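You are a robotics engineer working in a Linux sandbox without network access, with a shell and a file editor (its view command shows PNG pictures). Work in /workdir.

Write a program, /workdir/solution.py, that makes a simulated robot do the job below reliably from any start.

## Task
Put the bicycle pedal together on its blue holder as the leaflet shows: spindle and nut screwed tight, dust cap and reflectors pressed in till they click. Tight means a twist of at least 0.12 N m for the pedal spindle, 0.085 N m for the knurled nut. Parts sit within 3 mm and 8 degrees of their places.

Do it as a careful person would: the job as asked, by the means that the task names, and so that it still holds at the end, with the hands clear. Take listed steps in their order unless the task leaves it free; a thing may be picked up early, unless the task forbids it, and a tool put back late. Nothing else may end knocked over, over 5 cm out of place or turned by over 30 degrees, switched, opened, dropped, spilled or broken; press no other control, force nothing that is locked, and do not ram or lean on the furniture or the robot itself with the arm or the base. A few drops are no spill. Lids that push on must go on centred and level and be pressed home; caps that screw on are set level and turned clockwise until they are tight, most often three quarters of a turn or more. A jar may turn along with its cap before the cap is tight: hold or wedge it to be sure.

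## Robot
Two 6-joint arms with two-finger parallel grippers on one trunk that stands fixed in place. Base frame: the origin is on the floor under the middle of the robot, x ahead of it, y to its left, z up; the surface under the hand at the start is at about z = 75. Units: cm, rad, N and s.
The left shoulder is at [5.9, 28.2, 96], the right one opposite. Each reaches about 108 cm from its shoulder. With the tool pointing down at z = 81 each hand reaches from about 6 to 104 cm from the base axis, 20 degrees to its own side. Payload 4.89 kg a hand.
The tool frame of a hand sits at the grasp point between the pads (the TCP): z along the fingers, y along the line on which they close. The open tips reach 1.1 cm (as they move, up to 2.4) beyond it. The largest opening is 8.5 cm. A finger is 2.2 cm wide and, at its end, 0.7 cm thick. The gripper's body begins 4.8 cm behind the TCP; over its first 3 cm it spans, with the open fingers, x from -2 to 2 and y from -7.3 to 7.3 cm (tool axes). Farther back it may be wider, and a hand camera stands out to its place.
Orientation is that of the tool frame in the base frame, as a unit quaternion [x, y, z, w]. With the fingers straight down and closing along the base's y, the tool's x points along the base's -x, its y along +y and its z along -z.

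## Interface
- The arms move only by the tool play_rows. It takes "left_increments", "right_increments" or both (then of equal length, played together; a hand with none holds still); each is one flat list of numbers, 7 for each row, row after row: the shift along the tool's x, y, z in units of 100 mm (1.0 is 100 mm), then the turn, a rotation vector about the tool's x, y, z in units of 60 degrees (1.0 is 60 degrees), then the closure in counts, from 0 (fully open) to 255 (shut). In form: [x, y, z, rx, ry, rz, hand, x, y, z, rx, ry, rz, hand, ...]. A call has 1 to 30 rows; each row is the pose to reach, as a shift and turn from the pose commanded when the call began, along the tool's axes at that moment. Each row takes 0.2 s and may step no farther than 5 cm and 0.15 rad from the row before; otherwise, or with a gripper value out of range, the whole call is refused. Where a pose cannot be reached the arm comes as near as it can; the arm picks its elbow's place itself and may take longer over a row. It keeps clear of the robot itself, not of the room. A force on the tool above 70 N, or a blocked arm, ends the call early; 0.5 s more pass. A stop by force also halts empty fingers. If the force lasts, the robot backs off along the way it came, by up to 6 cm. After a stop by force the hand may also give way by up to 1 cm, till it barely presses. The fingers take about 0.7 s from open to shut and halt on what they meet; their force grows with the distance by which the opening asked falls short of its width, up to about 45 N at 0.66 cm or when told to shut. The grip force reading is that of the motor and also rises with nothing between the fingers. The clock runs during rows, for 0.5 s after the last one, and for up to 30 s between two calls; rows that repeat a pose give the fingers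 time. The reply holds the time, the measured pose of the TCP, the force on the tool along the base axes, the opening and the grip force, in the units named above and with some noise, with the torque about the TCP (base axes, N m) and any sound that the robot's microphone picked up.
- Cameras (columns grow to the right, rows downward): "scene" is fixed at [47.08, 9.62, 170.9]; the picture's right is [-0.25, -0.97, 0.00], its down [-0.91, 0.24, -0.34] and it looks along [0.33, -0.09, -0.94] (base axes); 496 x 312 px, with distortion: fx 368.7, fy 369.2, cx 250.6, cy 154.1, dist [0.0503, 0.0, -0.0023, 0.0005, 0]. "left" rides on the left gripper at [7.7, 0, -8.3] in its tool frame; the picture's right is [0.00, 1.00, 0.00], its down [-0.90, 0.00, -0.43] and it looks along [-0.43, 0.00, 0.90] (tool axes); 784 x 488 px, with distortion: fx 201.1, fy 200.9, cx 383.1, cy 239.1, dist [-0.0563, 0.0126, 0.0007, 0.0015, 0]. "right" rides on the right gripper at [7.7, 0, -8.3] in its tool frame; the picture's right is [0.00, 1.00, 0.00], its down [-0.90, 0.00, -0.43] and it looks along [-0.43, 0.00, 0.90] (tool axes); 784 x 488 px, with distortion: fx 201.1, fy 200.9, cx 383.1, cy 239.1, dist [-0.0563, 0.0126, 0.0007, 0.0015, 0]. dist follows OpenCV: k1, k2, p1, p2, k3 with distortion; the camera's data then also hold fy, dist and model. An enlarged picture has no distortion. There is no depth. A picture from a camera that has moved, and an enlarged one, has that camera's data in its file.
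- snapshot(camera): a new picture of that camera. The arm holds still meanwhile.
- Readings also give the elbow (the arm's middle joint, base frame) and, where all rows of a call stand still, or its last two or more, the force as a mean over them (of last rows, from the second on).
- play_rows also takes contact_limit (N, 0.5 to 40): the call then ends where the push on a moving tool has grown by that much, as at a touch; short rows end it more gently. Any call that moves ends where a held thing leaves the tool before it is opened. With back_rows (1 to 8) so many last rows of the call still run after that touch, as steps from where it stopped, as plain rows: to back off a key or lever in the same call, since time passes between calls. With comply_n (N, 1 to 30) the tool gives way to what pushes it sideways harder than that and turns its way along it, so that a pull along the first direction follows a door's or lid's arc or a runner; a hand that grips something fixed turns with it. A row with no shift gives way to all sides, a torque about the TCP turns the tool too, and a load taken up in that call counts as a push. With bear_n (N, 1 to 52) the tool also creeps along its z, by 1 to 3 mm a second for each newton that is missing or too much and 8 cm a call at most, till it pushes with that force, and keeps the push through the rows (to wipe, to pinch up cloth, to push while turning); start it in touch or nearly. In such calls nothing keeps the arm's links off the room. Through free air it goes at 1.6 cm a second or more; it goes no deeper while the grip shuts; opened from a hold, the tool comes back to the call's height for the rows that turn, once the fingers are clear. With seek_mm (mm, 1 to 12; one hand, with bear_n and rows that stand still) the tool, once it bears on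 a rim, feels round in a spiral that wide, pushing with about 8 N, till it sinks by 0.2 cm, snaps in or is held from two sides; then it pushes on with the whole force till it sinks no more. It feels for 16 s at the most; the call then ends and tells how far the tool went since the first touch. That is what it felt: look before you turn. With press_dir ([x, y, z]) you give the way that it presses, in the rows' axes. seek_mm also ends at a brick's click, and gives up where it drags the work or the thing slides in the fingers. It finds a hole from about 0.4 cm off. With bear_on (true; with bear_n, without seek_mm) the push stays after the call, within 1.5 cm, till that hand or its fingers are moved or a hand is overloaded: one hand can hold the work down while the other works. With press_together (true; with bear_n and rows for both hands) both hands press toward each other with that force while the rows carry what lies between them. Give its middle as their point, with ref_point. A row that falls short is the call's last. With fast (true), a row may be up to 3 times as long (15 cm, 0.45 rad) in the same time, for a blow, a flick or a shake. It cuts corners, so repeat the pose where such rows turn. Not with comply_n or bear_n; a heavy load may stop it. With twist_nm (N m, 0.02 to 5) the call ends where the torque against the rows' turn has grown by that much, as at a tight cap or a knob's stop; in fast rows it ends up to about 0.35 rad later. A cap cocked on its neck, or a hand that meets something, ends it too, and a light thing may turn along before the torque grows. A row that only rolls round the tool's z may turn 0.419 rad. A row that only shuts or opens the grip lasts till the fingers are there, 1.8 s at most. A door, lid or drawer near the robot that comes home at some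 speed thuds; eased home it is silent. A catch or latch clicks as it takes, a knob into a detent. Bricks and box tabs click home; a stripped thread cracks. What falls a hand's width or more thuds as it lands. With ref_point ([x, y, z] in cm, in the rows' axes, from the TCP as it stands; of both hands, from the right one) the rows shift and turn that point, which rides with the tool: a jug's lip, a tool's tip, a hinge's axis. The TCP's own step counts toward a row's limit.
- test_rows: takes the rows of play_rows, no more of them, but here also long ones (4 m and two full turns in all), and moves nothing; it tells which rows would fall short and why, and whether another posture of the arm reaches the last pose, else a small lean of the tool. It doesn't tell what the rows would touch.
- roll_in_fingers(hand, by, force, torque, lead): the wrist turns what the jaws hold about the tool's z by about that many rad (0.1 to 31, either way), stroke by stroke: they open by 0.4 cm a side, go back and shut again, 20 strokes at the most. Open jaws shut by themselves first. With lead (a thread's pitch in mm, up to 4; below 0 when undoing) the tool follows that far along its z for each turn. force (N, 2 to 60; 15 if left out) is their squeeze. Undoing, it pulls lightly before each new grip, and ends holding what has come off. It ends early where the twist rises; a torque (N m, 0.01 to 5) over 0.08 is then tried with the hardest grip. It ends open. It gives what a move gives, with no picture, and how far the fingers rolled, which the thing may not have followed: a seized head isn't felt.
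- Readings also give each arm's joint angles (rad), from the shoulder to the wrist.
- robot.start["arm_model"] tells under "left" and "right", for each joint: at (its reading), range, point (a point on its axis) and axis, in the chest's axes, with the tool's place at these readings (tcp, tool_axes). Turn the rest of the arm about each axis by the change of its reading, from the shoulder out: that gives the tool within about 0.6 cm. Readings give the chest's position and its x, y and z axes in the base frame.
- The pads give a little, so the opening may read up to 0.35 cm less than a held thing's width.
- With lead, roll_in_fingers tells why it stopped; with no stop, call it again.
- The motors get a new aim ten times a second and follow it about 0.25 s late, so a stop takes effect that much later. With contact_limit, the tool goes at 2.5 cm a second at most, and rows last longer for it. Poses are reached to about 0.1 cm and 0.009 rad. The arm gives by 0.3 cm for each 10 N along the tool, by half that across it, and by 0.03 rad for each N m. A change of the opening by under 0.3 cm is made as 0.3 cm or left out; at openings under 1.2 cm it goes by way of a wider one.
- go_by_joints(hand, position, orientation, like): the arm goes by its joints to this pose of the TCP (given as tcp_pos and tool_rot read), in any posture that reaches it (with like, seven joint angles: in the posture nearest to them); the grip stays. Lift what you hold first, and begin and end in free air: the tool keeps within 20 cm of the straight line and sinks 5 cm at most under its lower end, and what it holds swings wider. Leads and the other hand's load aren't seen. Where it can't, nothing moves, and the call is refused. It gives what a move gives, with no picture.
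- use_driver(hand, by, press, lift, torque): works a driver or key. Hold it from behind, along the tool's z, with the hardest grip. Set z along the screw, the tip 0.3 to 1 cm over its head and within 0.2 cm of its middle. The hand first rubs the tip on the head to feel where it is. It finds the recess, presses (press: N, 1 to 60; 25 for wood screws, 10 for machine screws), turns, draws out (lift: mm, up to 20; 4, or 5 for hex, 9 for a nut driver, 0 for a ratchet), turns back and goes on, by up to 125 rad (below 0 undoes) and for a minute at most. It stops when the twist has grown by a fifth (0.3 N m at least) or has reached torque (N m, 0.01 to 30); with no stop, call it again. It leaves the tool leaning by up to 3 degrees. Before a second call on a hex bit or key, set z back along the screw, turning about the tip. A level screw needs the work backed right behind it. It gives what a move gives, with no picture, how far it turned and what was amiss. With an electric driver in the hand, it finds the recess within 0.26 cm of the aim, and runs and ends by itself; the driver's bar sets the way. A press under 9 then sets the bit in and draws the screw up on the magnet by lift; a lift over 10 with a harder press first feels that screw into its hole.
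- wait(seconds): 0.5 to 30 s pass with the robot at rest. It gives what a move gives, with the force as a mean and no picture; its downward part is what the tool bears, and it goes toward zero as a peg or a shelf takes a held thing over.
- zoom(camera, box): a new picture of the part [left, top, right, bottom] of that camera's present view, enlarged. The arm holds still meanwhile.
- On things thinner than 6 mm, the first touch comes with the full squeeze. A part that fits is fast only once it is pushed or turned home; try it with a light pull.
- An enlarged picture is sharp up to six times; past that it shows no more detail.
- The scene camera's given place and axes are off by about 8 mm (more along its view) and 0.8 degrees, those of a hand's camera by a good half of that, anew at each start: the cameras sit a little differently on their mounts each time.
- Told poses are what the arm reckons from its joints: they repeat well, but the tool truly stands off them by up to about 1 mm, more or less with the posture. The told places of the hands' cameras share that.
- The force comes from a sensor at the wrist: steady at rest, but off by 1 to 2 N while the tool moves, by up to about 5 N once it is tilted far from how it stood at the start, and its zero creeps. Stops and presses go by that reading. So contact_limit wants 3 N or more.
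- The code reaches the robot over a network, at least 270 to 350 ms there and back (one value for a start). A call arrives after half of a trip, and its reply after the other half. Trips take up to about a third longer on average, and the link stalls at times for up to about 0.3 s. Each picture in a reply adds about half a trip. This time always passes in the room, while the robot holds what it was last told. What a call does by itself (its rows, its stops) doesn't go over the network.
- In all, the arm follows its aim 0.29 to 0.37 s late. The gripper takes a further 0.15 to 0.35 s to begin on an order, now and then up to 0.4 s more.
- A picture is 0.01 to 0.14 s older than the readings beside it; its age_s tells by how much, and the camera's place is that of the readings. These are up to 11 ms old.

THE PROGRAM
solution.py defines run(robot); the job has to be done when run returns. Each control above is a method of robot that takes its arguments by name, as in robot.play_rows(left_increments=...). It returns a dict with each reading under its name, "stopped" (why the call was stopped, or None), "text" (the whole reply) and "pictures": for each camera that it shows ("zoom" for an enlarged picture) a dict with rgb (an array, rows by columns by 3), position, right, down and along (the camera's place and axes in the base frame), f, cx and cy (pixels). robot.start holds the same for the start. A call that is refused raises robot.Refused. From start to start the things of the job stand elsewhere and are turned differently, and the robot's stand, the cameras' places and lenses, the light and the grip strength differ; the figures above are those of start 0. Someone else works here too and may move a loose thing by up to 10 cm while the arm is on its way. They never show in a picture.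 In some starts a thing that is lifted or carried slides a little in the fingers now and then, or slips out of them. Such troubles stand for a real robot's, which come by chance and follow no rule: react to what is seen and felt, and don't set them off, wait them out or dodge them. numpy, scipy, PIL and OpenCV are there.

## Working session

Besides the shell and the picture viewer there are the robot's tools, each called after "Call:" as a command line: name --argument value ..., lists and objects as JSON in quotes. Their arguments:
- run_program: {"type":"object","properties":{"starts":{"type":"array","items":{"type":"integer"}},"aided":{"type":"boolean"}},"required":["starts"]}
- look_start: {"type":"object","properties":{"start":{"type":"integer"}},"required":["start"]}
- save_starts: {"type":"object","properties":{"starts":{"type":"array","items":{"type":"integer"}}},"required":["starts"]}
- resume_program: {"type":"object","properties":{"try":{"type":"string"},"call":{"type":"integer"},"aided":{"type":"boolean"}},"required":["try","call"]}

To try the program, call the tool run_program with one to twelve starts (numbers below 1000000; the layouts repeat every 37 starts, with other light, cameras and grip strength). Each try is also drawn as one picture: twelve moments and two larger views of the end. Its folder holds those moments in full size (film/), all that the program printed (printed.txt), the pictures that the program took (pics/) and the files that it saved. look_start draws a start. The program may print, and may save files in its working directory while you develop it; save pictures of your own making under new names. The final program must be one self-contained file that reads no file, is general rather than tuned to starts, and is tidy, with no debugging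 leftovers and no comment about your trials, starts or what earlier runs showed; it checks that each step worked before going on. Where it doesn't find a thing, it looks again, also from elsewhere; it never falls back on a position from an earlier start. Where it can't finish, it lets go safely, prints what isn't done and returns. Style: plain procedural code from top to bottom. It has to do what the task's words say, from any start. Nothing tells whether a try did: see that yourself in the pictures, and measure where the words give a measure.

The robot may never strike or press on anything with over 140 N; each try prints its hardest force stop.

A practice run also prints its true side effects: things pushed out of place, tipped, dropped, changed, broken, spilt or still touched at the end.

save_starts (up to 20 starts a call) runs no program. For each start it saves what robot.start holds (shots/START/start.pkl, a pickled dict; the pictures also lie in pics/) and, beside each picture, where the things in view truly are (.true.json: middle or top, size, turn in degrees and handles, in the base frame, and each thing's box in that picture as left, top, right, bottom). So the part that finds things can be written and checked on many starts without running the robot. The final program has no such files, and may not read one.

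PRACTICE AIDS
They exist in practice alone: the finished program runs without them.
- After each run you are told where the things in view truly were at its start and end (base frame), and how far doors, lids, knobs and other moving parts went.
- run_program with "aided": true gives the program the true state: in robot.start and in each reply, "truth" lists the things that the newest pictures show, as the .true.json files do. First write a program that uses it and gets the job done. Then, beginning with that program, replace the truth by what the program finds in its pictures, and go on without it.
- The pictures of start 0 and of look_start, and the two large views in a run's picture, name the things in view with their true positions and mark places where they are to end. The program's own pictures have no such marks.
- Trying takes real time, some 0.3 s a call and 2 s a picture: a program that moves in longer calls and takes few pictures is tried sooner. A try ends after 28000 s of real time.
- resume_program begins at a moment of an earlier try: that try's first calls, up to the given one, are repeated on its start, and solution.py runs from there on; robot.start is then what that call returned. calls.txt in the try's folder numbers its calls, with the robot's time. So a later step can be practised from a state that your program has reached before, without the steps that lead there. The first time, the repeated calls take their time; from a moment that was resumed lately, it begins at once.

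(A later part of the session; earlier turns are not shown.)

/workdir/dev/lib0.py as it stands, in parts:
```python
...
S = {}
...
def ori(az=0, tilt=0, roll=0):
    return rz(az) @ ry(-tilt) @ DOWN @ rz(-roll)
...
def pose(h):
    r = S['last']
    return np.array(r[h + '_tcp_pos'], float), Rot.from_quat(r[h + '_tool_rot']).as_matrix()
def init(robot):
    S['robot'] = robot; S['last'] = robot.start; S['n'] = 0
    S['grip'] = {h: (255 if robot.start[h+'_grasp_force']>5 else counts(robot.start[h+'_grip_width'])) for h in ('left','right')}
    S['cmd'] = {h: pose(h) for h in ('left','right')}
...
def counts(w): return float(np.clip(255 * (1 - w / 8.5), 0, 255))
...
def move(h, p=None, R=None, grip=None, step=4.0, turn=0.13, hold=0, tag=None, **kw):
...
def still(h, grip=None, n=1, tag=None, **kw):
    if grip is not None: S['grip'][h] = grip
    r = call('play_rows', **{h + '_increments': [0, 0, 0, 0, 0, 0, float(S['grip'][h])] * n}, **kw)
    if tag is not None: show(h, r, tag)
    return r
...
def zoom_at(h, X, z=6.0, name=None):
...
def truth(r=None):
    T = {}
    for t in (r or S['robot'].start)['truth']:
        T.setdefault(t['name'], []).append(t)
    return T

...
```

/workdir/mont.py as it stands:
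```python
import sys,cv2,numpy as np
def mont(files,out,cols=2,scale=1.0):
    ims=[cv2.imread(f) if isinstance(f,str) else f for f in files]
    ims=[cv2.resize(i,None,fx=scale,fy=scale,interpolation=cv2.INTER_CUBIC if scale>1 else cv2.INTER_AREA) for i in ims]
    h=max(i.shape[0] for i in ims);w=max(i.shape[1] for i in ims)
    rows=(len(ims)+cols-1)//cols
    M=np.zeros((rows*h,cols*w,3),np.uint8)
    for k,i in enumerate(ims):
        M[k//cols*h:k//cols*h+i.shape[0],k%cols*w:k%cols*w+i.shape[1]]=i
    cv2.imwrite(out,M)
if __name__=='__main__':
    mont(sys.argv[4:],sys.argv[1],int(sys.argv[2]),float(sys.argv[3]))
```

```bash
cd /workdir; cat $(ls -d runs/* | tail -1)/printed.txt | cut -c1-200 | sed 's/e=.*er=/er=/'
```

```text
#1 t=221.0 open p=[83.98  4.09 87.77] er=[0. 0. 0.] F=[-0.2 -0.4  0.3] M=[ 0.05 -0.03  0.  ] w=1.96 g=0.1 stop=None []
#2 t=226.4 set p=[83.93  4.   87.8 ] er=[0.1 0.1 0. ] F=[0.1 0.1 0.4] M=[-0.03  0.01 -0.01] w=1.96 g=0.0 stop=None []
#3 t=228.5 grip p=[83.94  4.   87.81] er=[0.1 0.1 0. ] F=[ 0.6 -0.3  0.6] M=[0.   0.01 0.04] w=0.76 g=45.2 stop=None []
#4 t=229.7 undo 61.5 p=[83.93  3.99 87.81] er=[ 0.1  0.1 -0.3] F=[ 0.2 -0.4  0.8] M=[ 0.03  0.02 -0.13] w=0.76 g=44.8 stop=None []
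#5 t=230.9 undo 63.0 p=[83.94  3.99 87.81] er=[ 0.1  0.1 -0.3] F=[ 0.6 -0.2  0.8] M=[ 0.03  0.07 -0.17] w=0.8 g=45.5 stop=None []
#6 t=232.1 undo 64.5 p=[83.94  3.99 87.81] er=[ 0.1  0.1 -0.2] F=[ 0.2 -0.2  0.5] M=[ 0.04  0.04 -0.16] w=0.8 g=44.5 stop=None []
#7 t=233.3 undo 66.0 p=[83.94  3.99 87.81] er=[ 0.1  0.1 -0.2] F=[0.3 0.1 0.6] M=[-0.01  0.03 -0.15] w=0.8 g=44.5 stop=None []
#8 t=234.6 undo 67.5 p=[83.94  3.99 87.81] er=[ 0.1  0.1 -0.2] F=[-0.1 -0.4  0.8] M=[ 0.05 -0.02 -0.14] w=0.8 g=44.7 stop=None []
#9 t=235.8 undo 69.0 p=[83.94  3.99 87.81] er=[ 0.1  0.1 -0.1] F=[ 0.6 -0.2  0.3] M=[ 0.03  0.08 -0.12] w=0.8 g=45.1 stop=None []
#10 t=237.0 undo 70.5 p=[83.94  3.99 87.81] er=[ 0.1  0.1 -0.3] F=[ 0.2 -0.2  0.9] M=[ 0.02  0.01 -0.1 ] w=0.8 g=45.2 stop=None []
#11 t=238.2 undo 72.0 p=[83.94  3.99 87.81] er=[ 0.1  0.1 -0.1] F=[0.4 0.2 0.2] M=[-0.02  0.06 -0.09] w=0.8 g=44.8 stop=None []
#12 t=239.5 undo 73.5 p=[83.94  3.99 87.81] er=[ 0.1  0.1 -0.1] F=[ 0.  -0.3 -0.1] M=[ 0.04 -0.03 -0.08] w=0.8 g=44.6 stop=None []
#13 t=240.7 undo 75.0 p=[83.94  3.99 87.81] er=[ 0.1  0.1 -0.2] F=[ 0.4 -0.6  0.2] M=[ 0.1   0.05 -0.08] w=0.8 g=44.7 stop=None []
   truth [('pedal spindle', [84.0, 4.0, 83.9], -66.0, 0, [78.6, 89.1])]
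#15 t=243.0 undo p=[83.95  3.99 87.82] er=[0.1 0.2 0.2] F=[ 0.6 -0.5  0.2] M=[ 0.08  0.05 -0.03] w=0.8 g=45.3 stop=None []
   truth [('pedal spindle', [84.0, 4.0, 83.9], -40.0, 0, [78.6, 89.1])]
#17 t=245.5 do p=[83.94  3.99 87.81] er=[0.1 0.1 0.3] F=[0.3 0.  0.3] M=[0.01 0.06 0.07] w=0.76 g=44.9 stop=None []
   truth [('pedal spindle', [84.0, 4.0, 83.9], -68.0, 0, [78.6, 89.1])]
#19 t=247.3 do 68.0 p=[83.94  3.99 87.81] er=[0.1 0.1 0.4] F=[ 0.4 -0.2  0.3] M=[0.01 0.06 0.09] w=0.76 g=44.7 stop=None []
#20 t=248.5 do 66.0 p=[83.94  3.99 87.81] er=[0.1 0.1 0.4] F=[ 0.4 -0.1  0.2] M=[0.01 0.05 0.09] w=0.76 g=44.8 stop=None []
#21 t=249.7 do 64.0 p=[83.94  3.99 87.81] er=[0.1 0.1 0.5] F=[ 0.1 -0.1  0.1] M=[ 0.02 -0.01  0.09] w=0.76 g=44.9 stop=None []
#22 t=251.0 do 62.0 p=[83.94  3.99 87.81] er=[0.1 0.1 0.4] F=[-0.1 -0.6  0. ] M=[ 0.09 -0.01  0.1 ] w=0.76 g=44.5 stop=None []
#23 t=252.2 do 60.0 p=[83.94  3.99 87.81] er=[0.1 0.1 0.5] F=[ 0.1 -0.6 -0.1] M=[0.08 0.02 0.08] w=0.76 g=44.7 stop=None []
   truth [('pedal spindle', [84.0, 4.0, 83.9], -72.0, 0, [78.6, 89.1])]
#25 t=253.9 do 58.0 p=[83.93  3.99 87.81] er=[0.1 0.1 0.6] F=[ 0.1 -0.3  0.4] M=[0.03 0.03 0.12] w=0.76 g=45.2 stop=None []
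#26 t=255.2 do 56.0 p=[83.93  3.99 87.81] er=[0.1 0.1 0.5] F=[ 0.7 -0.3  0.2] M=[0.06 0.11 0.12] w=0.76 g=44.8 stop=None []
#27 t=256.5 do 54.0 p=[83.93  3.99 87.81] er=[0.1 0.1 0.6] F=[ 0.6 -0.3  0.3] M=[0.04 0.09 0.13] w=0.8 g=44.2 stop=None []
#28 t=257.7 do 52.0 p=[83.93  3.99 87.81] er=[0.1 0.1 0.6] F=[ 0.3 -0.4  0.3] M=[0.06 0.03 0.15] w=0.8 g=44.7 stop=None []
#29 t=258.9 do 50.0 p=[83.93  4.   87.81] er=[0.1 0.  0.3] F=[ 0.4 -0.1  0. ] M=[0.   0.06 0.16] w=0.8 g=44.7 stop=None []
   truth [('pedal spindle', [84.0, 4.0, 83.9], -79.0, 0, [78.6, 89.1])]
#31 t=260.7 do 48.0 p=[83.93  4.   87.81] er=[0.1 0.  0.4] F=[ 0.5 -0.2 -0.1] M=[0.03 0.06 0.15] w=0.8 g=44.6 stop=None []
#32 t=261.9 do 46.0 p=[83.93  4.   87.81] er=[ 0.2 -0.1  0.7] F=[ 0.6 -0.8  0.3] M=[0.11 0.06 0.13] w=0.8 g=44.7 stop=None []
#33 t=263.1 do 44.0 p=[83.93  4.   87.81] er=[0.1 0.  0.7] F=[-0.1 -0.7  0. ] M=[ 0.08 -0.01  0.12] w=0.8 g=44.6 stop=None []
#34 t=264.3 do 42.0 p=[83.93  4.   87.81] er=[ 0.1 -0.1  0.6] F=[ 0.1 -0.5  0.5] M=[0.07 0.01 0.12] w=0.8 g=44.9 stop=None []
#35 t=265.5 do 40.0 p=[83.93  4.   87.81] er=[ 0.1 -0.1  0.5] F=[ 0.  -0.5  0.3] M=[ 0.06 -0.01  0.1 ] w=0.8 g=45.0 stop=None []
   truth [('pedal spindle', [84.0, 4.0, 83.9], -79.0, 0, [78.6, 89.1])]
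#37 t=267.2 do 38.0 p=[83.93  4.   87.81] er=[0.1 0.  0.2] F=[ 0.1 -0.1  0.7] M=[0.02 0.02 0.07] w=0.8 g=44.7 stop=None []
#38 t=268.4 do 36.0 p=[83.93  4.   87.81] er=[0.1 0.  0.3] F=[ 0.2 -0.1  0.5] M=[0.01 0.03 0.08] w=0.8 g=44.5 stop=None []
#39 t=269.7 do 34.0 p=[83.93  4.   87.81] er=[0.1 0.  0.2] F=[ 0.2 -0.6  0.2] M=[0.09 0.01 0.06] w=0.8 g=45.2 stop=None []
#40 t=270.9 do 32.0 p=[83.93  4.   87.81] er=[0.1 0.  0.2] F=[ 0.4 -0.8  0.5] M=[0.12 0.06 0.04] w=0.8 g=44.4 stop=None []
#41 t=272.1 do 30.0 p=[83.93  4.01 87.81] er=[0.1 0.  0.3] F=[ 0.3 -0.4  0.3] M=[0.08 0.06 0.05] w=0.76 g=44.7 stop=None []
   truth [('pedal spindle', [84.0, 4.0, 83.9], -79.0, 0, [78.6, 89.1])]
#43 t=274.6 do p=[84.02  4.02 87.81] er=[0.1 0.  0.1] F=[1.2 2.4 0.7] M=[0.04 0.04 0.05] w=0.76 g=44.7 stop=None []
   truth [('pedal spindle', [84.0, 4.0, 83.9], -79.0, 0, [78.6, 89.1])]
#45 t=276.8 open p=[84.    3.99 87.81] er=[0.1 0.  0.1] F=[ 0.2 -0.1  0.1] M=[ 0.01  0.03 -0.01] w=1.96 g=0.1 stop=None []
   truth [('pedal spindle', [84.0, 4.0, 83.9], -79.0, 0, [78.6, 89.1])]
```

```bash
cd /workdir/dev; cat >> lib0.py <<'E'
def joints(h, p, R):
    """stretch of the arm (cm), wrist bend and wrist roll"""
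    s = 1 if h == 'left' else -1
    d = np.array(p) - 24.2 * R[:, 2] - [6, 42 * s, 96]
    az = np.arctan2(d[1], d[0]) + s * np.arcsin(13.4 / np.hypot(d[0], d[1]))
    n = np.array([-np.sin(az), np.cos(az), 0])
    a5 = np.cross(R[:, 2], n); a5 /= np.linalg.norm(a5)
    w = d - 10 * a5; w = w - n * (w @ n)
    roll = np.arctan2(a5 @ R[:, 1], -a5 @ R[:, 0])
    return np.linalg.norm(w), np.arccos(R[:, 2] @ n), roll
E
cat > e4.py <<'E'
def run(robot):
    init(robot)
    T=truth()
    H=np.array(T['pedal spindle'][0]['centre'])-[3,15,0]; H[2]=79.8
    home={h:pose(h) for h in ('left','right')}
    data=[]
    for h,s in (('left',1),('right',-1)):
        tg=[H, H+([3,29,-2] if s>0 else [-6,-13,-2])]
        for az,t,dx,dy,z in [(0,0,-4,6,92),(50,0,-5,6,92),(-60,0,-6,6,92),(-110,0,-8,6,92),(-30,30,-2,2,93),(10,30,-2,0,93),(-70,25,-4,4,93),(-20,15,-4,10,100),(0,0,-2,22,92),(-60,0,-2,22,92),(-20,25,2,22,93)]:
            p=np.array([H[0]+dx,H[1]+s*dy,z]); R=ori(az*s,t)
            while joints(h,p,R)[0]>80.3: p[:2]+=np.array([-0.9,0.4*s])
            r=move(h,p,R,tag='v')
            print('   ',joints(h,p,R),r[h+'_joint angles'])
            for k,X in enumerate(tg):
                if (k==1)!=(dy>20) and not (z==100): continue
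                pic=zoom_at(h,X,6)
                data.append((h,k,X,pic,pose(h),r[h+'_joint angles'],S['cmd'][h]))
        move(h,[60,30*s,100],ori(0,0))
        if s>0:
            r=move('right',[66,-12,100],ori(0,0),grip=counts(3))
            zoom_at(h,[66,-12,108],3,'grip1')
            r=move('right',[66,-12,100],ori(90,0))
            zoom_at(h,[66,-12,108],3,'grip2')
            still('right',0)
    pickle.dump(data,open('cal.pkl','wb'))
    still('left',255,n=3,tag='shut')
E
cat lib0.py e4.py > ../solution.py
```

```text
(no output)
```

Call:
run_program --starts '[0,6,16,18]' --aided true

```text
start 0: the program ran to its end; ended at 90 s after 54 calls; force stops 0; side effects: none; picture: runs/007_start0/film.png
truly, at the start (base frame, cm): seal ring middle [78.0, 26.0, 77.4], turned -90.0 degrees; large bearing middle [87.0, 33.0, 77.4], turned -90.0 degrees; spacer sleeve middle [92.5, 2.4, 78.7], turned -162.0 degrees; pedal body middle [92.3, -15.6, 79.2], turned 86.0 degrees; small bearing middle [78.0, -9.0, 77.4], turned -90.0 degrees; pedal spindle middle [87.0, 19.0, 82.0], turned -90.0 degrees; knurled nut middle [78.0, -17.0, 77.2], turned -90.0 degrees; dust cap middle [75.7, -31.9, 77.2], turned -161.0 degrees; pedal reflector middle [87.5, -26.0, 79.1], turned -90.0 degrees; pedal reflector middle [92.5, -26.0, 79.1], turned -90.0 degrees; pedal holder middle [84.0, 4.0, 78.0], turned -90.0 degrees; pedal project board middle [84.0, 4.0, 76.7], turned -90.0 degrees
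truly, at the end (base frame, cm): seal ring middle [78.0, 26.0, 77.4], turned -90.0 degrees; large bearing middle [87.0, 33.0, 77.4], turned -90.0 degrees; spacer sleeve middle [92.5, 2.4, 78.7], turned -162.0 degrees; pedal body middle [92.3, -15.6, 79.2], turned 86.0 degrees; small bearing middle [78.0, -9.0, 77.4], turned -90.0 degrees; pedal spindle middle [87.0, 19.0, 82.0], turned -90.0 degrees; knurled nut middle [78.0, -17.0, 77.2], turned -90.0 degrees; dust cap middle [75.7, -31.9, 77.2], turned -161.0 degrees; pedal reflector middle [87.5, -26.0, 79.1], turned -90.0 degrees; pedal reflector middle [92.5, -26.0, 79.1], turned -90.0 degrees; pedal holder middle [84.0, 4.0, 78.0], turned -90.0 degrees; pedal project board middle [84.0, 4.0, 76.7], turned -90.0 degrees
1.569, -0.707]
#36 t=61.1 v p=[76.02 -1.98 92.02] e=[0.02 0.02 0.02] er=[ 0.1  0.1 -0. ] F=[ 0.5 -0.3  0. ] M=[0.03 0.07 0.01] w=8.53 g=0.0 stop=None []
    (np.float64(72.37717942009446), np.float64(1.5707963267948966), np.float64(-1.567697511351929)) [0.353, 0.827, 0.0, 0.962, 1.787, 1.569, -1.567]
#38 t=65.1 v p=[81.97  2.   93.03] e=[-0.03  0.    0.03] er=[ 0.2 -0.1 -0.1] F=[-0.5 -0.2 -0.3] M=[-0.03 -0.1   0.01] w=8.53 g=0.2 stop=None []
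    (np.float64(67.10356144414764), np.float64(1.4828801639408578), np.float64(-0.1532681716254353)) [0.347, 0.794, 0.0, 1.218, 2.532, 1.48, -0.154]
#40 t=67.8 v p=[81.96  4.05 93.  ] e=[-0.04  0.05  0.  ] er=[ 0.1  0.1 -0.1] F=[ 0.7 -0.6 -0.4] M=[0.01 0.05 0.04] w=8.53 g=0.0 stop=None []
    (np.float64(71.25826676483925), np.float64(1.878372975431128), np.float64(0.5826025763588794)) [0.476, 0.887, 0.0, 1.025, 2.34, 1.876, 0.585]
#42 t=71.6 v p=[79.98  0.01 93.03] e=[-0.02  0.01  0.03] er=[ 0.2 -0.1  0.1] F=[-0.5  0.3  0.2] M=[-0.08 -0.06 -0.02] w=8.53 g=0.0 stop=None []
    (np.float64(68.73215129913297), np.float64(1.2160730257237242), np.float64(-0.9178625002352179)) [0.257, 0.784, 0.0, 1.145, 2.19, 1.213, -0.922]
#44 t=74.5 v p=[79.97 -6.   99.96] e=[-0.03  0.   -0.04] er=[-0.1  0.1 -0.2] F=[ 0.8  0.  -0.2] M=[-0.01  0.09  0.01] w=8.53 g=0.2 stop=None []
    (np.float64(69.76851586673396), np.float64(1.5540225040617548), np.float64(-0.06264760150701952)) [0.284, 0.686, 0.0, 1.094, 2.039, 1.555, -0.061]
#47 t=77.4 v p=[ 81.97 -18.    92.03] e=[-0.03  0.    0.03] er=[ 0.  -0.2  0.2] F=[ 0.4 -0.3  0.4] M=[0.02 0.07 0.  ] w=8.53 g=0.1 stop=None []
    (np.float64(71.47854536166987), np.float64(1.5707963267948966), np.float64(0.13694480987619098)) [0.138, 0.799, 0.0, 1.016, 1.817, 1.573, 0.134]
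#49 t=80.8 v p=[ 81.95 -17.97  92.  ] e=[-0.05  0.03  0.  ] er=[ 0.2 -0.  -0.3] F=[0.1 0.  0.6] M=[-0.01  0.01  0.01] w=8.53 g=0.0 stop=None []
    (np.float64(71.47854536166987), np.float64(1.5707963267948966), np.float64(-0.9102527413204066)) [0.136, 0.798, 0.0, 1.018, 1.819, 1.569, -0.908]
#51 t=83.8 v p=[ 85.97 -18.    93.04] e=[-0.03  0.    0.04] er=[0.2 0.  0.2] F=[ 0.  -0.2 -0.3] M=[-0.04 -0.03  0.02] w=8.53 g=0.0 stop=None []
    (np.float64(64.68596142674984), np.float64(1.4662743984776687), np.float64(-0.22691003133657042)) [0.098, 0.712, 0.0, 1.316, 2.45, 1.461, -0.23]
#54 t=89.3 shut p=[ 59.95  30.   100.04] e=[-0.05  0.    0.04] er=[-0.1  0.   0.1] F=[ 0.  -0.6  0.3] M=[ 0.08 -0.01 -0.02] w=0.0 g=36.2 stop=None []

start 6: the program ran to its end; ended at 85 s after 54 calls; force stops 0; side effects: none; picture: runs/007_start6/film.png
truly, at the start (base frame, cm): seal ring middle [78.0, 16.0, 77.4], turned -90.0 degrees; large bearing middle [87.0, 23.0, 77.4], turned -90.0 degrees; spacer sleeve middle [87.9, -15.7, 78.7], turned -30.0 degrees; pedal body middle [94.4, 6.5, 79.2], turned 10.0 degrees; small bearing middle [78.0, -19.0, 77.4], turned -90.0 degrees; pedal spindle middle [87.0, 9.0, 82.0], turned -90.0 degrees; knurled nut middle [78.0, -27.0, 77.2], turned -90.0 degrees; dust cap middle [69.2, -20.9, 77.2], turned 14.0 degrees; pedal reflector middle [87.5, -36.0, 79.1], turned -90.0 degrees; pedal reflector middle [92.5, -36.0, 79.1], turned -90.0 degrees; pedal holder middle [84.0, -6.0, 78.0], turned -90.0 degrees; pedal project board middle [84.0, -6.0, 76.7], turned -90.0 degrees
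truly, at the end (base frame, cm): seal ring middle [78.0, 16.0, 77.4], turned -90.0 degrees; large bearing middle [87.0, 23.0, 77.4], turned -90.0 degrees; spacer sleeve middle [87.9, -15.7, 78.7], turned -30.0 degrees; pedal body middle [94.4, 6.5, 79.2], turned 10.0 degrees; small bearing middle [78.0, -19.0, 77.4], turned -90.0 degrees; pedal spindle middle [87.0, 9.0, 82.0], turned -90.0 degrees; knurled nut middle [78.0, -27.0, 77.2], turned -90.0 degrees; dust cap middle [69.2, -20.9, 77.2], turned 14.0 degrees; pedal reflector middle [87.5, -36.0, 79.1], turned -90.0 degrees; pedal reflector middle [92.5, -36.0, 79.1], turned -90.0 degrees; pedal holder middle [84.0, -6.0, 78.0], turned -90.0 degrees; pedal project board middle [84.0, -6.0, 76.7], turned -90.0 degrees
36 t=58.9 v p=[ 75.96 -12.    91.97] e=[-0.04  0.   -0.03] er=[-0.  -0.3  0.2] F=[-0.3 -1.   0.7] M=[ 0.17 -0.05  0.01] w=8.53 g=0.1 stop=None []
    (np.float64(68.03740238480084), np.float64(1.5707963267948966), np.float64(-1.691841761595797)) [0.229, 0.707, 0.0, 1.18, 1.89, 1.573, -1.695]
#38 t=62.6 v p=[81.95 -8.03 92.98] e=[-0.05 -0.03 -0.02] er=[ 0.  -0.1 -0. ] F=[-0.6 -0.5  0.6] M=[0.05 0.   0.02] w=8.53 g=0.1 stop=None []
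    (np.float64(62.593872276866726), np.float64(1.4178467901645135), np.float64(-0.2702803949062482)) [0.213, 0.693, 0.0, 1.401, 2.601, 1.415, -0.271]
#40 t=65.2 v p=[82.03 -6.08 93.03] e=[ 0.03 -0.08  0.03] er=[-0.1  0.1 -0.1] F=[-0.7 -0.6  0.1] M=[ 0.12 -0.07  0.04] w=8.53 g=0.0 stop=None []
    (np.float64(65.78954050913676), np.float64(1.8264337118716996), np.float64(0.4697699244243384)) [0.356, 0.759, 0.0, 1.269, 2.485, 1.829, 0.469]
#42 t=68.7 v p=[ 80.   -10.01  93.06] e=[ 0.   -0.01  0.06] er=[0.1 0.1 0. ] F=[-0.8  0.4  1.7] M=[-0.13 -0.04 -0.06] w=8.53 g=0.1 stop=None []
    (np.float64(65.18272794682429), np.float64(1.1853792573292465), np.float64(-1.0552893069590794)) [0.124, 0.691, 0.0, 1.295, 2.196, 1.183, -1.056]
#44 t=71.4 v p=[ 79.99 -15.99  99.98] e=[-0.01  0.01 -0.02] er=[-0.1 -0.2 -0.2] F=[-0.4  0.  -0.1] M=[ 0.03 -0.05  0.01] w=8.53 g=0.0 stop=None []
    (np.float64(66.08865028458244), np.float64(1.5196309728695143), np.float64(-0.19230153052926485)) [0.152, 0.585, 0.0, 1.26, 2.105, 1.524, -0.19]
#47 t=74.0 v p=[ 81.94 -28.02  92.04] e=[-0.06 -0.02  0.04] er=[ 0.3  0.1 -0.2] F=[-1.  -0.2  0.4] M=[ 0.04 -0.11  0.  ] w=8.53 g=0.1 stop=None []
    (np.float64(69.12538158409173), np.float64(1.5707963267948966), np.float64(0.007889086286536923)) [0.005, 0.737, 0.0, 1.126, 1.861, 1.566, 0.01]
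#49 t=77.1 v p=[ 81.96 -28.03  92.03] e=[-0.04 -0.03  0.03] er=[0.1 0.1 0.3] F=[-0.9 -0.8  0. ] M=[ 0.13 -0.13  0.  ] w=8.53 g=0.0 stop=None []
    (np.float64(69.12538158409173), np.float64(1.5707963267948966), np.float64(-1.0393084649100606)) [0.007, 0.737, 0.0, 1.124, 1.859, 1.569, -1.044]
#51 t=79.8 v p=[ 85.92 -28.03  93.05] e=[-0.08 -0.03  0.05] er=[ 0.1  0.  -0.2] F=[-1.5 -0.4  1.1] M=[ 0.02 -0.08 -0.01] w=8.53 g=0.1 stop=None []
    (np.float64(62.53209303146021), np.float64(1.409273634691934), np.float64(-0.3569633931104559)) [-0.042, 0.661, 0.0, 1.401, 2.47, 1.408, -0.354]
#54 t=84.9 shut p=[60.   29.92 99.99] e=[ 0.   -0.08 -0.01] er=[-0.1 -0.1  0. ] F=[-0.1  0.   0.9] M=[-0.02 -0.01  0.  ] w=0.0 g=16.5 stop=None []

start 16: the program ran to its end; ended at 89 s after 54 calls; force stops 0; side effects: none; picture: runs/007_start16/film.png
truly, at the start (base frame, cm): seal ring middle [83.0, 31.0, 77.4], turned -90.0 degrees; large bearing middle [92.0, 38.0, 77.4], turned -90.0 degrees; spacer sleeve middle [96.1, 24.7, 78.7], turned 93.0 degrees; pedal body middle [98.5, -10.9, 79.2], turned 178.0 degrees; small bearing middle [83.0, -4.0, 77.4], turned -90.0 degrees; pedal spindle middle [92.0, 24.0, 82.0], turned -90.0 degrees; knurled nut middle [83.0, -12.0, 77.2], turned -90.0 degrees; dust cap middle [76.9, -7.4, 77.2], turned -123.0 degrees; pedal reflector middle [92.5, -21.0, 79.1], turned -90.0 degrees; pedal reflector middle [97.5, -21.0, 79.1], turned -90.0 degrees
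truly, at the end (base frame, cm): seal ring middle [83.0, 31.0, 77.4], turned -90.0 degrees; large bearing middle [92.0, 38.0, 77.4], turned -90.0 degrees; spacer sleeve middle [96.1, 24.7, 78.7], turned 93.0 degrees; pedal body middle [98.5, -10.9, 79.2], turned 178.0 degrees; small bearing middle [83.0, -4.0, 77.4], turned -90.0 degrees; pedal spindle middle [92.0, 24.0, 82.0], turned -90.0 degrees; knurled nut middle [83.0, -12.0, 77.2], turned -90.0 degrees; dust cap middle [76.9, -7.4, 77.2], turned -123.0 degrees; pedal reflector middle [92.5, -21.0, 79.1], turned -90.0 degrees; pedal reflector middle [97.5, -21.0, 79.1], turned -90.0 degrees; pedal holder middle [89.0, 9.0, 78.0], turned -90.0 degrees; pedal project board middle [89.0, 9.0, 76.7], turned -90.0 degrees
0.435, 1.541, 1.573, -0.667]
#36 t=60.5 v p=[81.01  2.98 92.03] e=[ 0.01 -0.02  0.03] er=[-0.1 -0.1  0.1] F=[ 0.4  0.  -0.3] M=[-0.01  0.07  0.  ] w=8.52 g=0.0 stop=None []
    (np.float64(79.05596661289957), np.float64(1.5707963267948966), np.float64(-1.533253836805329)) [0.386, 1.068, 0.0, 0.51, 1.578, 1.573, -1.534]
#38 t=64.4 v p=[86.97  7.01 93.04] e=[-0.03  0.01  0.04] er=[0.3 0.3 0.1] F=[ 0.2 -0.6  0.3] M=[0.07 0.05 0.02] w=8.52 g=0.0 stop=None []
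    (np.float64(73.94559724823955), np.float64(1.5011832239027882), np.float64(-0.12106408792744533)) [0.382, 0.972, 0.0, 0.878, 2.368, 1.494, -0.122]
#40 t=67.0 v p=[86.96  9.   93.05] e=[-0.04  0.    0.05] er=[-0.1  0.2 -0.1] F=[ 1.  -1.4 -0.5] M=[0.18 0.12 0.07] w=8.52 g=0.0 stop=None []
    (np.float64(78.21602093155686), np.float64(1.8887562857350015), np.float64(0.6065842803185922)) [0.501, 1.114, 0.0, 0.579, 2.112, 1.89, 0.609]
#42 t=70.7 v p=[85.02  4.94 92.95] e=[ 0.02 -0.06 -0.05] er=[0.  0.1 0.2] F=[0.3 0.3 1.1] M=[-0.1   0.09 -0.01] w=8.52 g=0.1 stop=None []
    (np.float64(75.32245167834506), np.float64(1.227432450285), np.float64(-0.8737122276138678)) [0.298, 0.974, 0.0, 0.796, 2.042, 1.225, -0.876]
#44 t=73.6 v p=[85.03 -1.05 99.96] e=[ 0.03 -0.05 -0.04] er=[ 0.   0.1 -0.1] F=[ 0.8  0.  -0.1] M=[ 0.01  0.13 -0.02] w=8.52 g=0.1 stop=None []
    (np.float64(76.19266191844622), np.float64(1.5648138429001213), np.float64(-0.022329055664616935)) [0.325, 0.887, 0.0, 0.737, 1.883, 1.566, -0.019]
#47 t=76.5 v p=[ 86.95 -13.02  92.04] e=[-0.05 -0.02  0.04] er=[ 0.   0.3 -0.3] F=[0.  0.1 0. ] M=[-0.02  0.05  0.  ] w=8.52 g=0.1 stop=None []
    (np.float64(77.65810455550616), np.float64(1.5707963267948966), np.float64(0.1874183277279876)) [0.187, 1.007, 0.0, 0.627, 1.628, 1.569, 0.19]
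#49 t=79.8 v p=[ 86.97 -13.    91.97] e=[-0.03  0.   -0.03] er=[0.  0.2 0.1] F=[-0.1 -0.1 -0.2] M=[0.   0.01 0.  ] w=8.52 g=0.0 stop=None []
    (np.float64(77.65810455550616), np.float64(1.5707963267948966), np.float64(-0.8597792234686099)) [0.187, 1.007, 0.0, 0.627, 1.63, 1.569, -0.862]
#51 t=82.7 v p=[ 91.01 -13.05  93.04] e=[ 0.01 -0.05  0.04] er=[0.3 0.1 0. ] F=[ 0.6 -0.5  0.3] M=[0.06 0.11 0.01] w=8.52 g=0.0 stop=None []
    (np.float64(70.91238167654762), np.float64(1.4900404456085925), np.float64(-0.1744423717976854)) [0.155, 0.864, 0.0, 1.042, 2.335, 1.485, -0.173]
#54 t=88.6 shut p=[ 59.99  30.03 100.  ] e=[-0.01  0.03  0.  ] er=[-0.2  0.2  0.2] F=[-0.3 -0.4 -0.1] M=[ 0.04 -0.06  0.  ] w=0.0 g=25.2 stop=None []

start 18: the program ran to its end; ended at 88 s after 54 calls; force stops 0; side effects: none; picture: runs/007_start18/film.png
truly, at the start (base frame, cm): seal ring middle [78.0, 21.0, 77.4], turned -90.0 degrees; large bearing middle [87.0, 28.0, 77.4], turned -90.0 degrees; spacer sleeve middle [92.6, 13.0, 78.7], turned 12.0 degrees; pedal body middle [86.6, -18.0, 79.2], turned -56.0 degrees; small bearing middle [78.0, -14.0, 77.4], turned -90.0 degrees; pedal spindle middle [87.0, 14.0, 82.0], turned -90.0 degrees; knurled nut middle [78.0, -22.0, 77.2], turned -90.0 degrees; dust cap middle [74.7, -39.3, 77.2], turned -98.0 degrees; pedal reflector middle [87.5, -31.0, 79.1], turned -90.0 degrees; pedal reflector middle [92.5, -31.0, 79.1], turned -90.0 degrees
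truly, at the end (base frame, cm): seal ring middle [78.0, 21.0, 77.4], turned -90.0 degrees; large bearing middle [87.0, 28.0, 77.4], turned -90.0 degrees; spacer sleeve middle [92.6, 13.0, 78.7], turned 12.0 degrees; pedal body middle [86.6, -18.0, 79.2], turned -56.0 degrees; small bearing middle [78.0, -14.0, 77.4], turned -90.0 degrees; pedal spindle middle [87.0, 14.0, 82.0], turned -90.0 degrees; knurled nut middle [78.0, -22.0, 77.2], turned -90.0 degrees; dust cap middle [74.7, -39.3, 77.2], turned -98.0 degrees; pedal reflector middle [87.5, -31.0, 79.1], turned -90.0 degrees; pedal reflector middle [92.5, -31.0, 79.1], turned -90.0 degrees; pedal holder middle [84.0, -1.0, 78.0], turned -90.0 degrees; pedal project board middle [84.0, -1.0, 76.7], turned -90.0 degrees
.569, -0.763]
#36 t=60.6 v p=[75.98 -7.02 92.03] e=[-0.02 -0.02  0.03] er=[ 0.1  0.2 -0.2] F=[-0.5  0.3  1. ] M=[-0.04 -0.07 -0.01] w=8.52 g=0.0 stop=None []
    (np.float64(70.08099894443404), np.float64(1.5707963267948966), np.float64(-1.6282812936438604)) [0.29, 0.763, 0.0, 1.079, 1.84, 1.567, -1.627]
#38 t=64.4 v p=[81.97 -3.02 93.01] e=[-0.03 -0.02  0.01] er=[0.2 0.2 0.2] F=[-1.  -0.2  0.5] M=[-0.03 -0.1  -0.03] w=8.52 g=0.0 stop=None []
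    (np.float64(64.71547395903269), np.float64(1.4509864591733934), np.float64(-0.21005678706667383)) [0.281, 0.74, 0.0, 1.314, 2.564, 1.447, -0.213]
#40 t=67.1 v p=[81.99 -0.97 92.99] e=[-0.01  0.03 -0.01] er=[0.4 0.1 0.1] F=[-1.3 -0.4  0.9] M=[ 0.05 -0.12  0.02] w=8.52 g=0.1 stop=None []
    (np.float64(68.41284926475653), np.float64(1.853656913461502), np.float64(0.5275610595048906)) [0.415, 0.815, 0.0, 1.161, 2.426, 1.847, 0.527]
#42 t=70.7 v p=[79.92 -5.03 93.05] e=[-0.08 -0.03  0.05] er=[0.1 0.1 0.1] F=[-1.   0.5  0.3] M=[-0.1  -0.1  -0.06] w=8.52 g=0.1 stop=None []
    (np.float64(66.80987100649106), np.float64(1.2002167370246877), np.float64(-0.9848795186305458)) [0.192, 0.733, 0.0, 1.23, 2.197, 1.197, -0.986]
#44 t=73.5 v p=[ 79.98 -11.07  99.99] e=[-0.02 -0.07 -0.01] er=[ 0.2 -0.1 -0.1] F=[-1.1  0.3 -0.5] M=[-0.07 -0.16 -0.05] w=8.52 g=0.1 stop=None []
    (np.float64(67.78905232034333), np.float64(1.53711701247522), np.float64(-0.12607417795117176)) [0.216, 0.628, 0.0, 1.19, 2.08, 1.534, -0.124]
#47 t=76.3 v p=[ 81.91 -23.01  92.04] e=[-0.09 -0.01  0.04] er=[ 0.3 -0.1  0. ] F=[-0.8 -0.5  0.6] M=[ 0.06 -0.1   0.01] w=8.52 g=0.0 stop=None []
    (np.float64(70.15547670804388), np.float64(1.5707963267948966), np.float64(0.07308192399440563)) [0.072, 0.761, 0.0, 1.084, 1.847, 1.566, 0.072]
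#49 t=79.5 v p=[ 81.94 -23.02  92.03] e=[-0.06 -0.02  0.03] er=[ 0.2  0.1 -0.1] F=[-0.6  0.1  0.5] M=[-0.03 -0.09  0.  ] w=8.52 g=0.0 stop=None []
    (np.float64(70.15547670804388), np.float64(1.5707963267948966), np.float64(-0.9741156272021918)) [0.072, 0.763, 0.0, 1.079, 1.84, 1.567, -0.974]
#51 t=82.4 v p=[ 86.01 -23.01  93.06] e=[ 0.01 -0.01  0.06] er=[0.1 0.3 0.1] F=[-1.5  0.5 -0.2] M=[-0.08 -0.21 -0.07] w=8.52 g=0.0 stop=None []
    (np.float64(63.44637141076377), np.float64(1.437744960757385), np.float64(-0.2911200031937347)) [0.03, 0.684, 0.0, 1.361, 2.457, 1.436, -0.291]
#54 t=87.8 shut p=[60.02 29.95 99.98] e=[ 0.02 -0.05 -0.02] er=[ 0.  -0.2 -0.2] F=[-0.1  0.2  0.1] M=[-0.03 -0.02  0.  ] w=0.0 g=26.4 stop=None []
```

```bash
cd /workdir; ls runs; cat $(ls -d runs/* | tail -1)/printed.txt | cut -c1-200 | head -30; for d in $(ls -d runs/* | tail -4); do tail -1 $d/printed.txt; done
```

```text
002_start0
003_start19
004_start0
005_start0
006_start0
007_start0
007_start16
007_start18
007_start6
#1 t=2.4 v p=[79.97 -0.01 92.03] e=[-0.03 -0.01  0.03] er=[0.  0.1 0. ] F=[-0.2  0.1  0.5] M=[-0.02 -0.01  0.  ] w=8.53 g=0.1 stop=None []
    (np.float64(76.73298841890882), np.float64(1.5707963267948966), np.float64(-0.35808866924360583)) [0.358, 0.969, 0.0, 0.7, 1.667, 1.571, 0.36]
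#3 t=5.1 v p=[79.06  0.   92.07] e=[0.06 0.   0.07] er=[-0.1 -0.   0.2] F=[-0.9  0.5 -0.3] M=[-0.08 -0.12  0.  ] w=8.53 g=0.0 stop=None []
    (np.float64(75.88503165100005), np.float64(1.5707963267948966), np.float64(-1.2349699781575498)) [0.363, 0.937, 0.0, 0.757, 1.696, 1.571, 1.239]
#5 t=9.5 v p=[78.02  0.02 92.  ] e=[0.02 0.02 0.  ] er=[-0.1  0.1 -0.2] F=[-0.6 -0.6  0.1] M=[ 0.07 -0.07  0.  ] w=8.53 g=0.1 stop=None []
    (np.float64(75.04045184394064), np.float64(1.5707963267948966), np.float64(0.68058255855798)) [0.365, 0.909, 0.0, 0.813, 1.723, 1.567, -0.684]
#7 t=12.2 v p=[75.98  0.   92.  ] e=[-0.02  0.    0.  ] er=[-0.1  0.1 -0.4] F=[-0.3  0.2  0.5] M=[-0.03 -0.02  0.  ] w=8.53 g=0.1 stop=None []
    (np.float64(73.3618401296895), np.float64(1.5707963267948966), np.float64(1.54433756502671)) [0.375, 0.855, 0.0, 0.911, 1.765, 1.569, -1.55]
#9 t=16.1 v p=[82.02 -4.02 93.  ] e=[ 0.02 -0.02  0.  ] er=[-0.1 -0.2 -0. ] F=[-0.3  0.5  0.6] M=[-0.06  0.01 -0.04] w=8.53 g=0.1 stop=None []
    (np.float64(68.12791014494547), np.float64(1.646364889369371), np.float64(0.13151712016666622)) [0.372, 0.82, 0.0, 1.173, 2.515, 1.496, -0.133]
#11 t=18.6 v p=[82.03 -6.03 93.03] e=[ 0.03 -0.03  0.03] er=[-0.   0.2  0.2] F=[ 0.2 -0.1  1. ] M=[0.01 0.12 0.  ] w=8.53 g=0.1 stop=None []
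    (np.float64(72.4535910523748), np.float64(1.2540158584777072), np.float64(-0.6038320844052878)) [0.499, 0.922, 0.0, 0.953, 2.295, 1.888, 0.609]
#13 t=22.2 v p=[80.05 -2.05 93.08] e=[ 0.05 -0.05  0.08] er=[-0.2 -0.3  0.2] F=[ 0.  -1.   0.5] M=[0.15 0.   0.02] w=8.53 g=0.1 stop=None []
    (np.float64(69.57879092870947), np.float64(1.9189714742966553), np.float64(0.8920720099693731)) [0.283, 0.805, 0.0, 1.108, 2.19, 1.222, -0.89]
#15 t=25.0 v p=[ 80.04   3.98 100.02] e=[ 0.04 -0.02  0.02] er=[-0. -0.  0.] F=[0.2 0.  0.7] M=[0.01 0.06 0.  ] w=8.53 g=0.1 stop=None []
    (np.float64(70.63393193566279), np.float64(1.5810082493462527), np.float64(0.038121971664246954)) [0.309, 0.709, 0.0, 1.054, 2.025, 1.56, -0.038]
#18 t=27.6 v p=[81.97 15.97 92.08] e=[-0.03 -0.03  0.08] er=[0.1 0.  0. ] F=[-0.8 -1.   1.1] M=[ 0.12 -0.11  0.  ] w=8.53 g=0.0 stop=None []
    (np.float64(72.08678972409956), np.float64(1.5707963267948966), np.float64(-0.16201711592121681)) [0.162, 0.819, 0.0, 0.979, 1.796, 1.573, 0.162]
#20 t=30.7 v p=[82.04 16.03 92.05] e=[0.04 0.03 0.05] er=[ 0.2  0.  -0. ] F=[-0.3  0.2  1. ] M=[-0.04 -0.04  0.  ] w=8.53 g=0.1 stop=None []
    (np.float64(72.08678972409956), np.float64(1.5707963267948966), np.float64(0.8851804352753807)) [0.162, 0.819, 0.0, 0.977, 1.794, 1.571, -0.887]
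#22 t=33.4 v p=[85.95 15.97 93.04] e=[-0.05 -0.03  0.04] er=[ 0.1 -0.  -0.2] F=[-0.5 -0.2  0.5] M=[ 0.03 -0.03  0.  ] w=8.53 g=0.0 stop=None []
    (np.float64(65.26933272957783), np.float64(1.6639803303710297), np.float64(0.20178063858598788)) [0.127, 0.726, 0.0, 1.293, 2.445, 1.478, -0.204]
#30 t=49.0 v p=[ 80.02 -11.98  92.  ] e=[0.02 0.02 0.  ] er=[-0.2 -0.1 -0.3] F=[-0.7 -0.1  0.6] M=[ 0.03 -0.11  0.02] w=8.53 g=0.0 stop=None []
    (np.float64(71.6249300912019), np.float64(1.5707963267948966), np.float64(0.21654474183233285)) [0.218, 0.805, 0.0, 1.005, 1.812, 1.576, 0.223]
#32 t=51.8 v p=[ 79.04 -11.98  92.  ] e=[0.04 0.02 0.  ] er=[-0.  -0.1 -0.1] F=[-0.9 -0.8 -0.1] M=[ 0.12 -0.12  0.01] w=8.53 g=0.0 stop=None []
    (np.float64(70.72423261784121), np.float64(1.5707963267948966), np.float64(1.0919724547118586)) [0.22, 0.78, 0.0, 1.049, 1.831, 1.573, 1.093]
#34 t=56.2 v p=[ 77.97 -12.02  91.99] e=[-0.03 -0.02 -0.01] er=[-0.1 -0.2  0. ] F=[-0.4  0.2  0.2] M=[-0.02 -0.05  0.01] w=8.53 g=0.1 stop=None []
    (np.float64(69.82601893542471), np.float64(1.5707963267948966), np.float64(-0.825057771614184)) [0.223, 0.754, 0.0, 1.098, 1.854, 1.573, -0.826]
#36 t=58.9 v p=[ 75.96 -12.    91.97] e=[-0.04  0.   -0.03] er=[-0.  -0.3  0.2] F=[-0.3 -1.   0.7] M=[ 0.17 -0.05  0.01] w=8.53 g=0.1 stop=None []
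    (np.float64(68.03740238480084), np.float64(1.5707963267948966), np.float64(-1.691841761595797)) [0.229, 0.707, 0.0, 1.18, 1.89, 1.573, -1.695]
#54 t=89.3 shut p=[ 59.95  30.   100.04] e=[-0.05  0.    0.04] er=[-0.1  0.   0.1] F=[ 0.  -0.6  0.3] M=[ 0.08 -0.01 -0.02] w=0.0 g=36.2 stop=None []
#54 t=88.6 shut p=[ 59.99  30.03 100.  ] e=[-0.01  0.03  0.  ] er=[-0.2  0.2  0.2] F=[-0.3 -0.4 -0.1] M=[ 0.04 -0.06  0.  ] w=0.0 g=25.2 stop=None []
#54 t=87.8 shut p=[60.02 29.95 99.98] e=[ 0.02 -0.05 -0.02] er=[ 0.  -0.2 -0.2] F=[-0.1  0.2  0.1] M=[-0.03 -0.02  0.  ] w=0.0 g=26.4 stop=None []
#54 t=84.9 shut p=[60.   29.92 99.99] e=[ 0.   -0.08 -0.01] er=[-0.1 -0.1  0. ] F=[-0.1  0.   0.9] M=[-0.02 -0.01  0.  ] w=0.0 g=16.5 stop=None []
```

```bash
cd /workdir; python3 - <<'E'
import pickle,cv2,numpy as np
from mont import mont
ims=[]
for s in (0,6,16,18):
    d=pickle.load(open(f'runs/007_start{s}/cal.pkl','rb'))
    for i in (0,2,4,9,11,13,16,21,22,23):
        ims.append(d[i][3]['rgb'][94:394,242:542,::-1].copy())
mont(ims,'pics/m.png',10,0.66)
a=[pickle.load(open(f'runs/007_start0/grip{i}.pkl','rb'))[0]['rgb'][::-1,::-1,::-1] for i in (1,2)]
mont(a,'pics/m2.png',2,1)
E
```

```text
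(no output)
```

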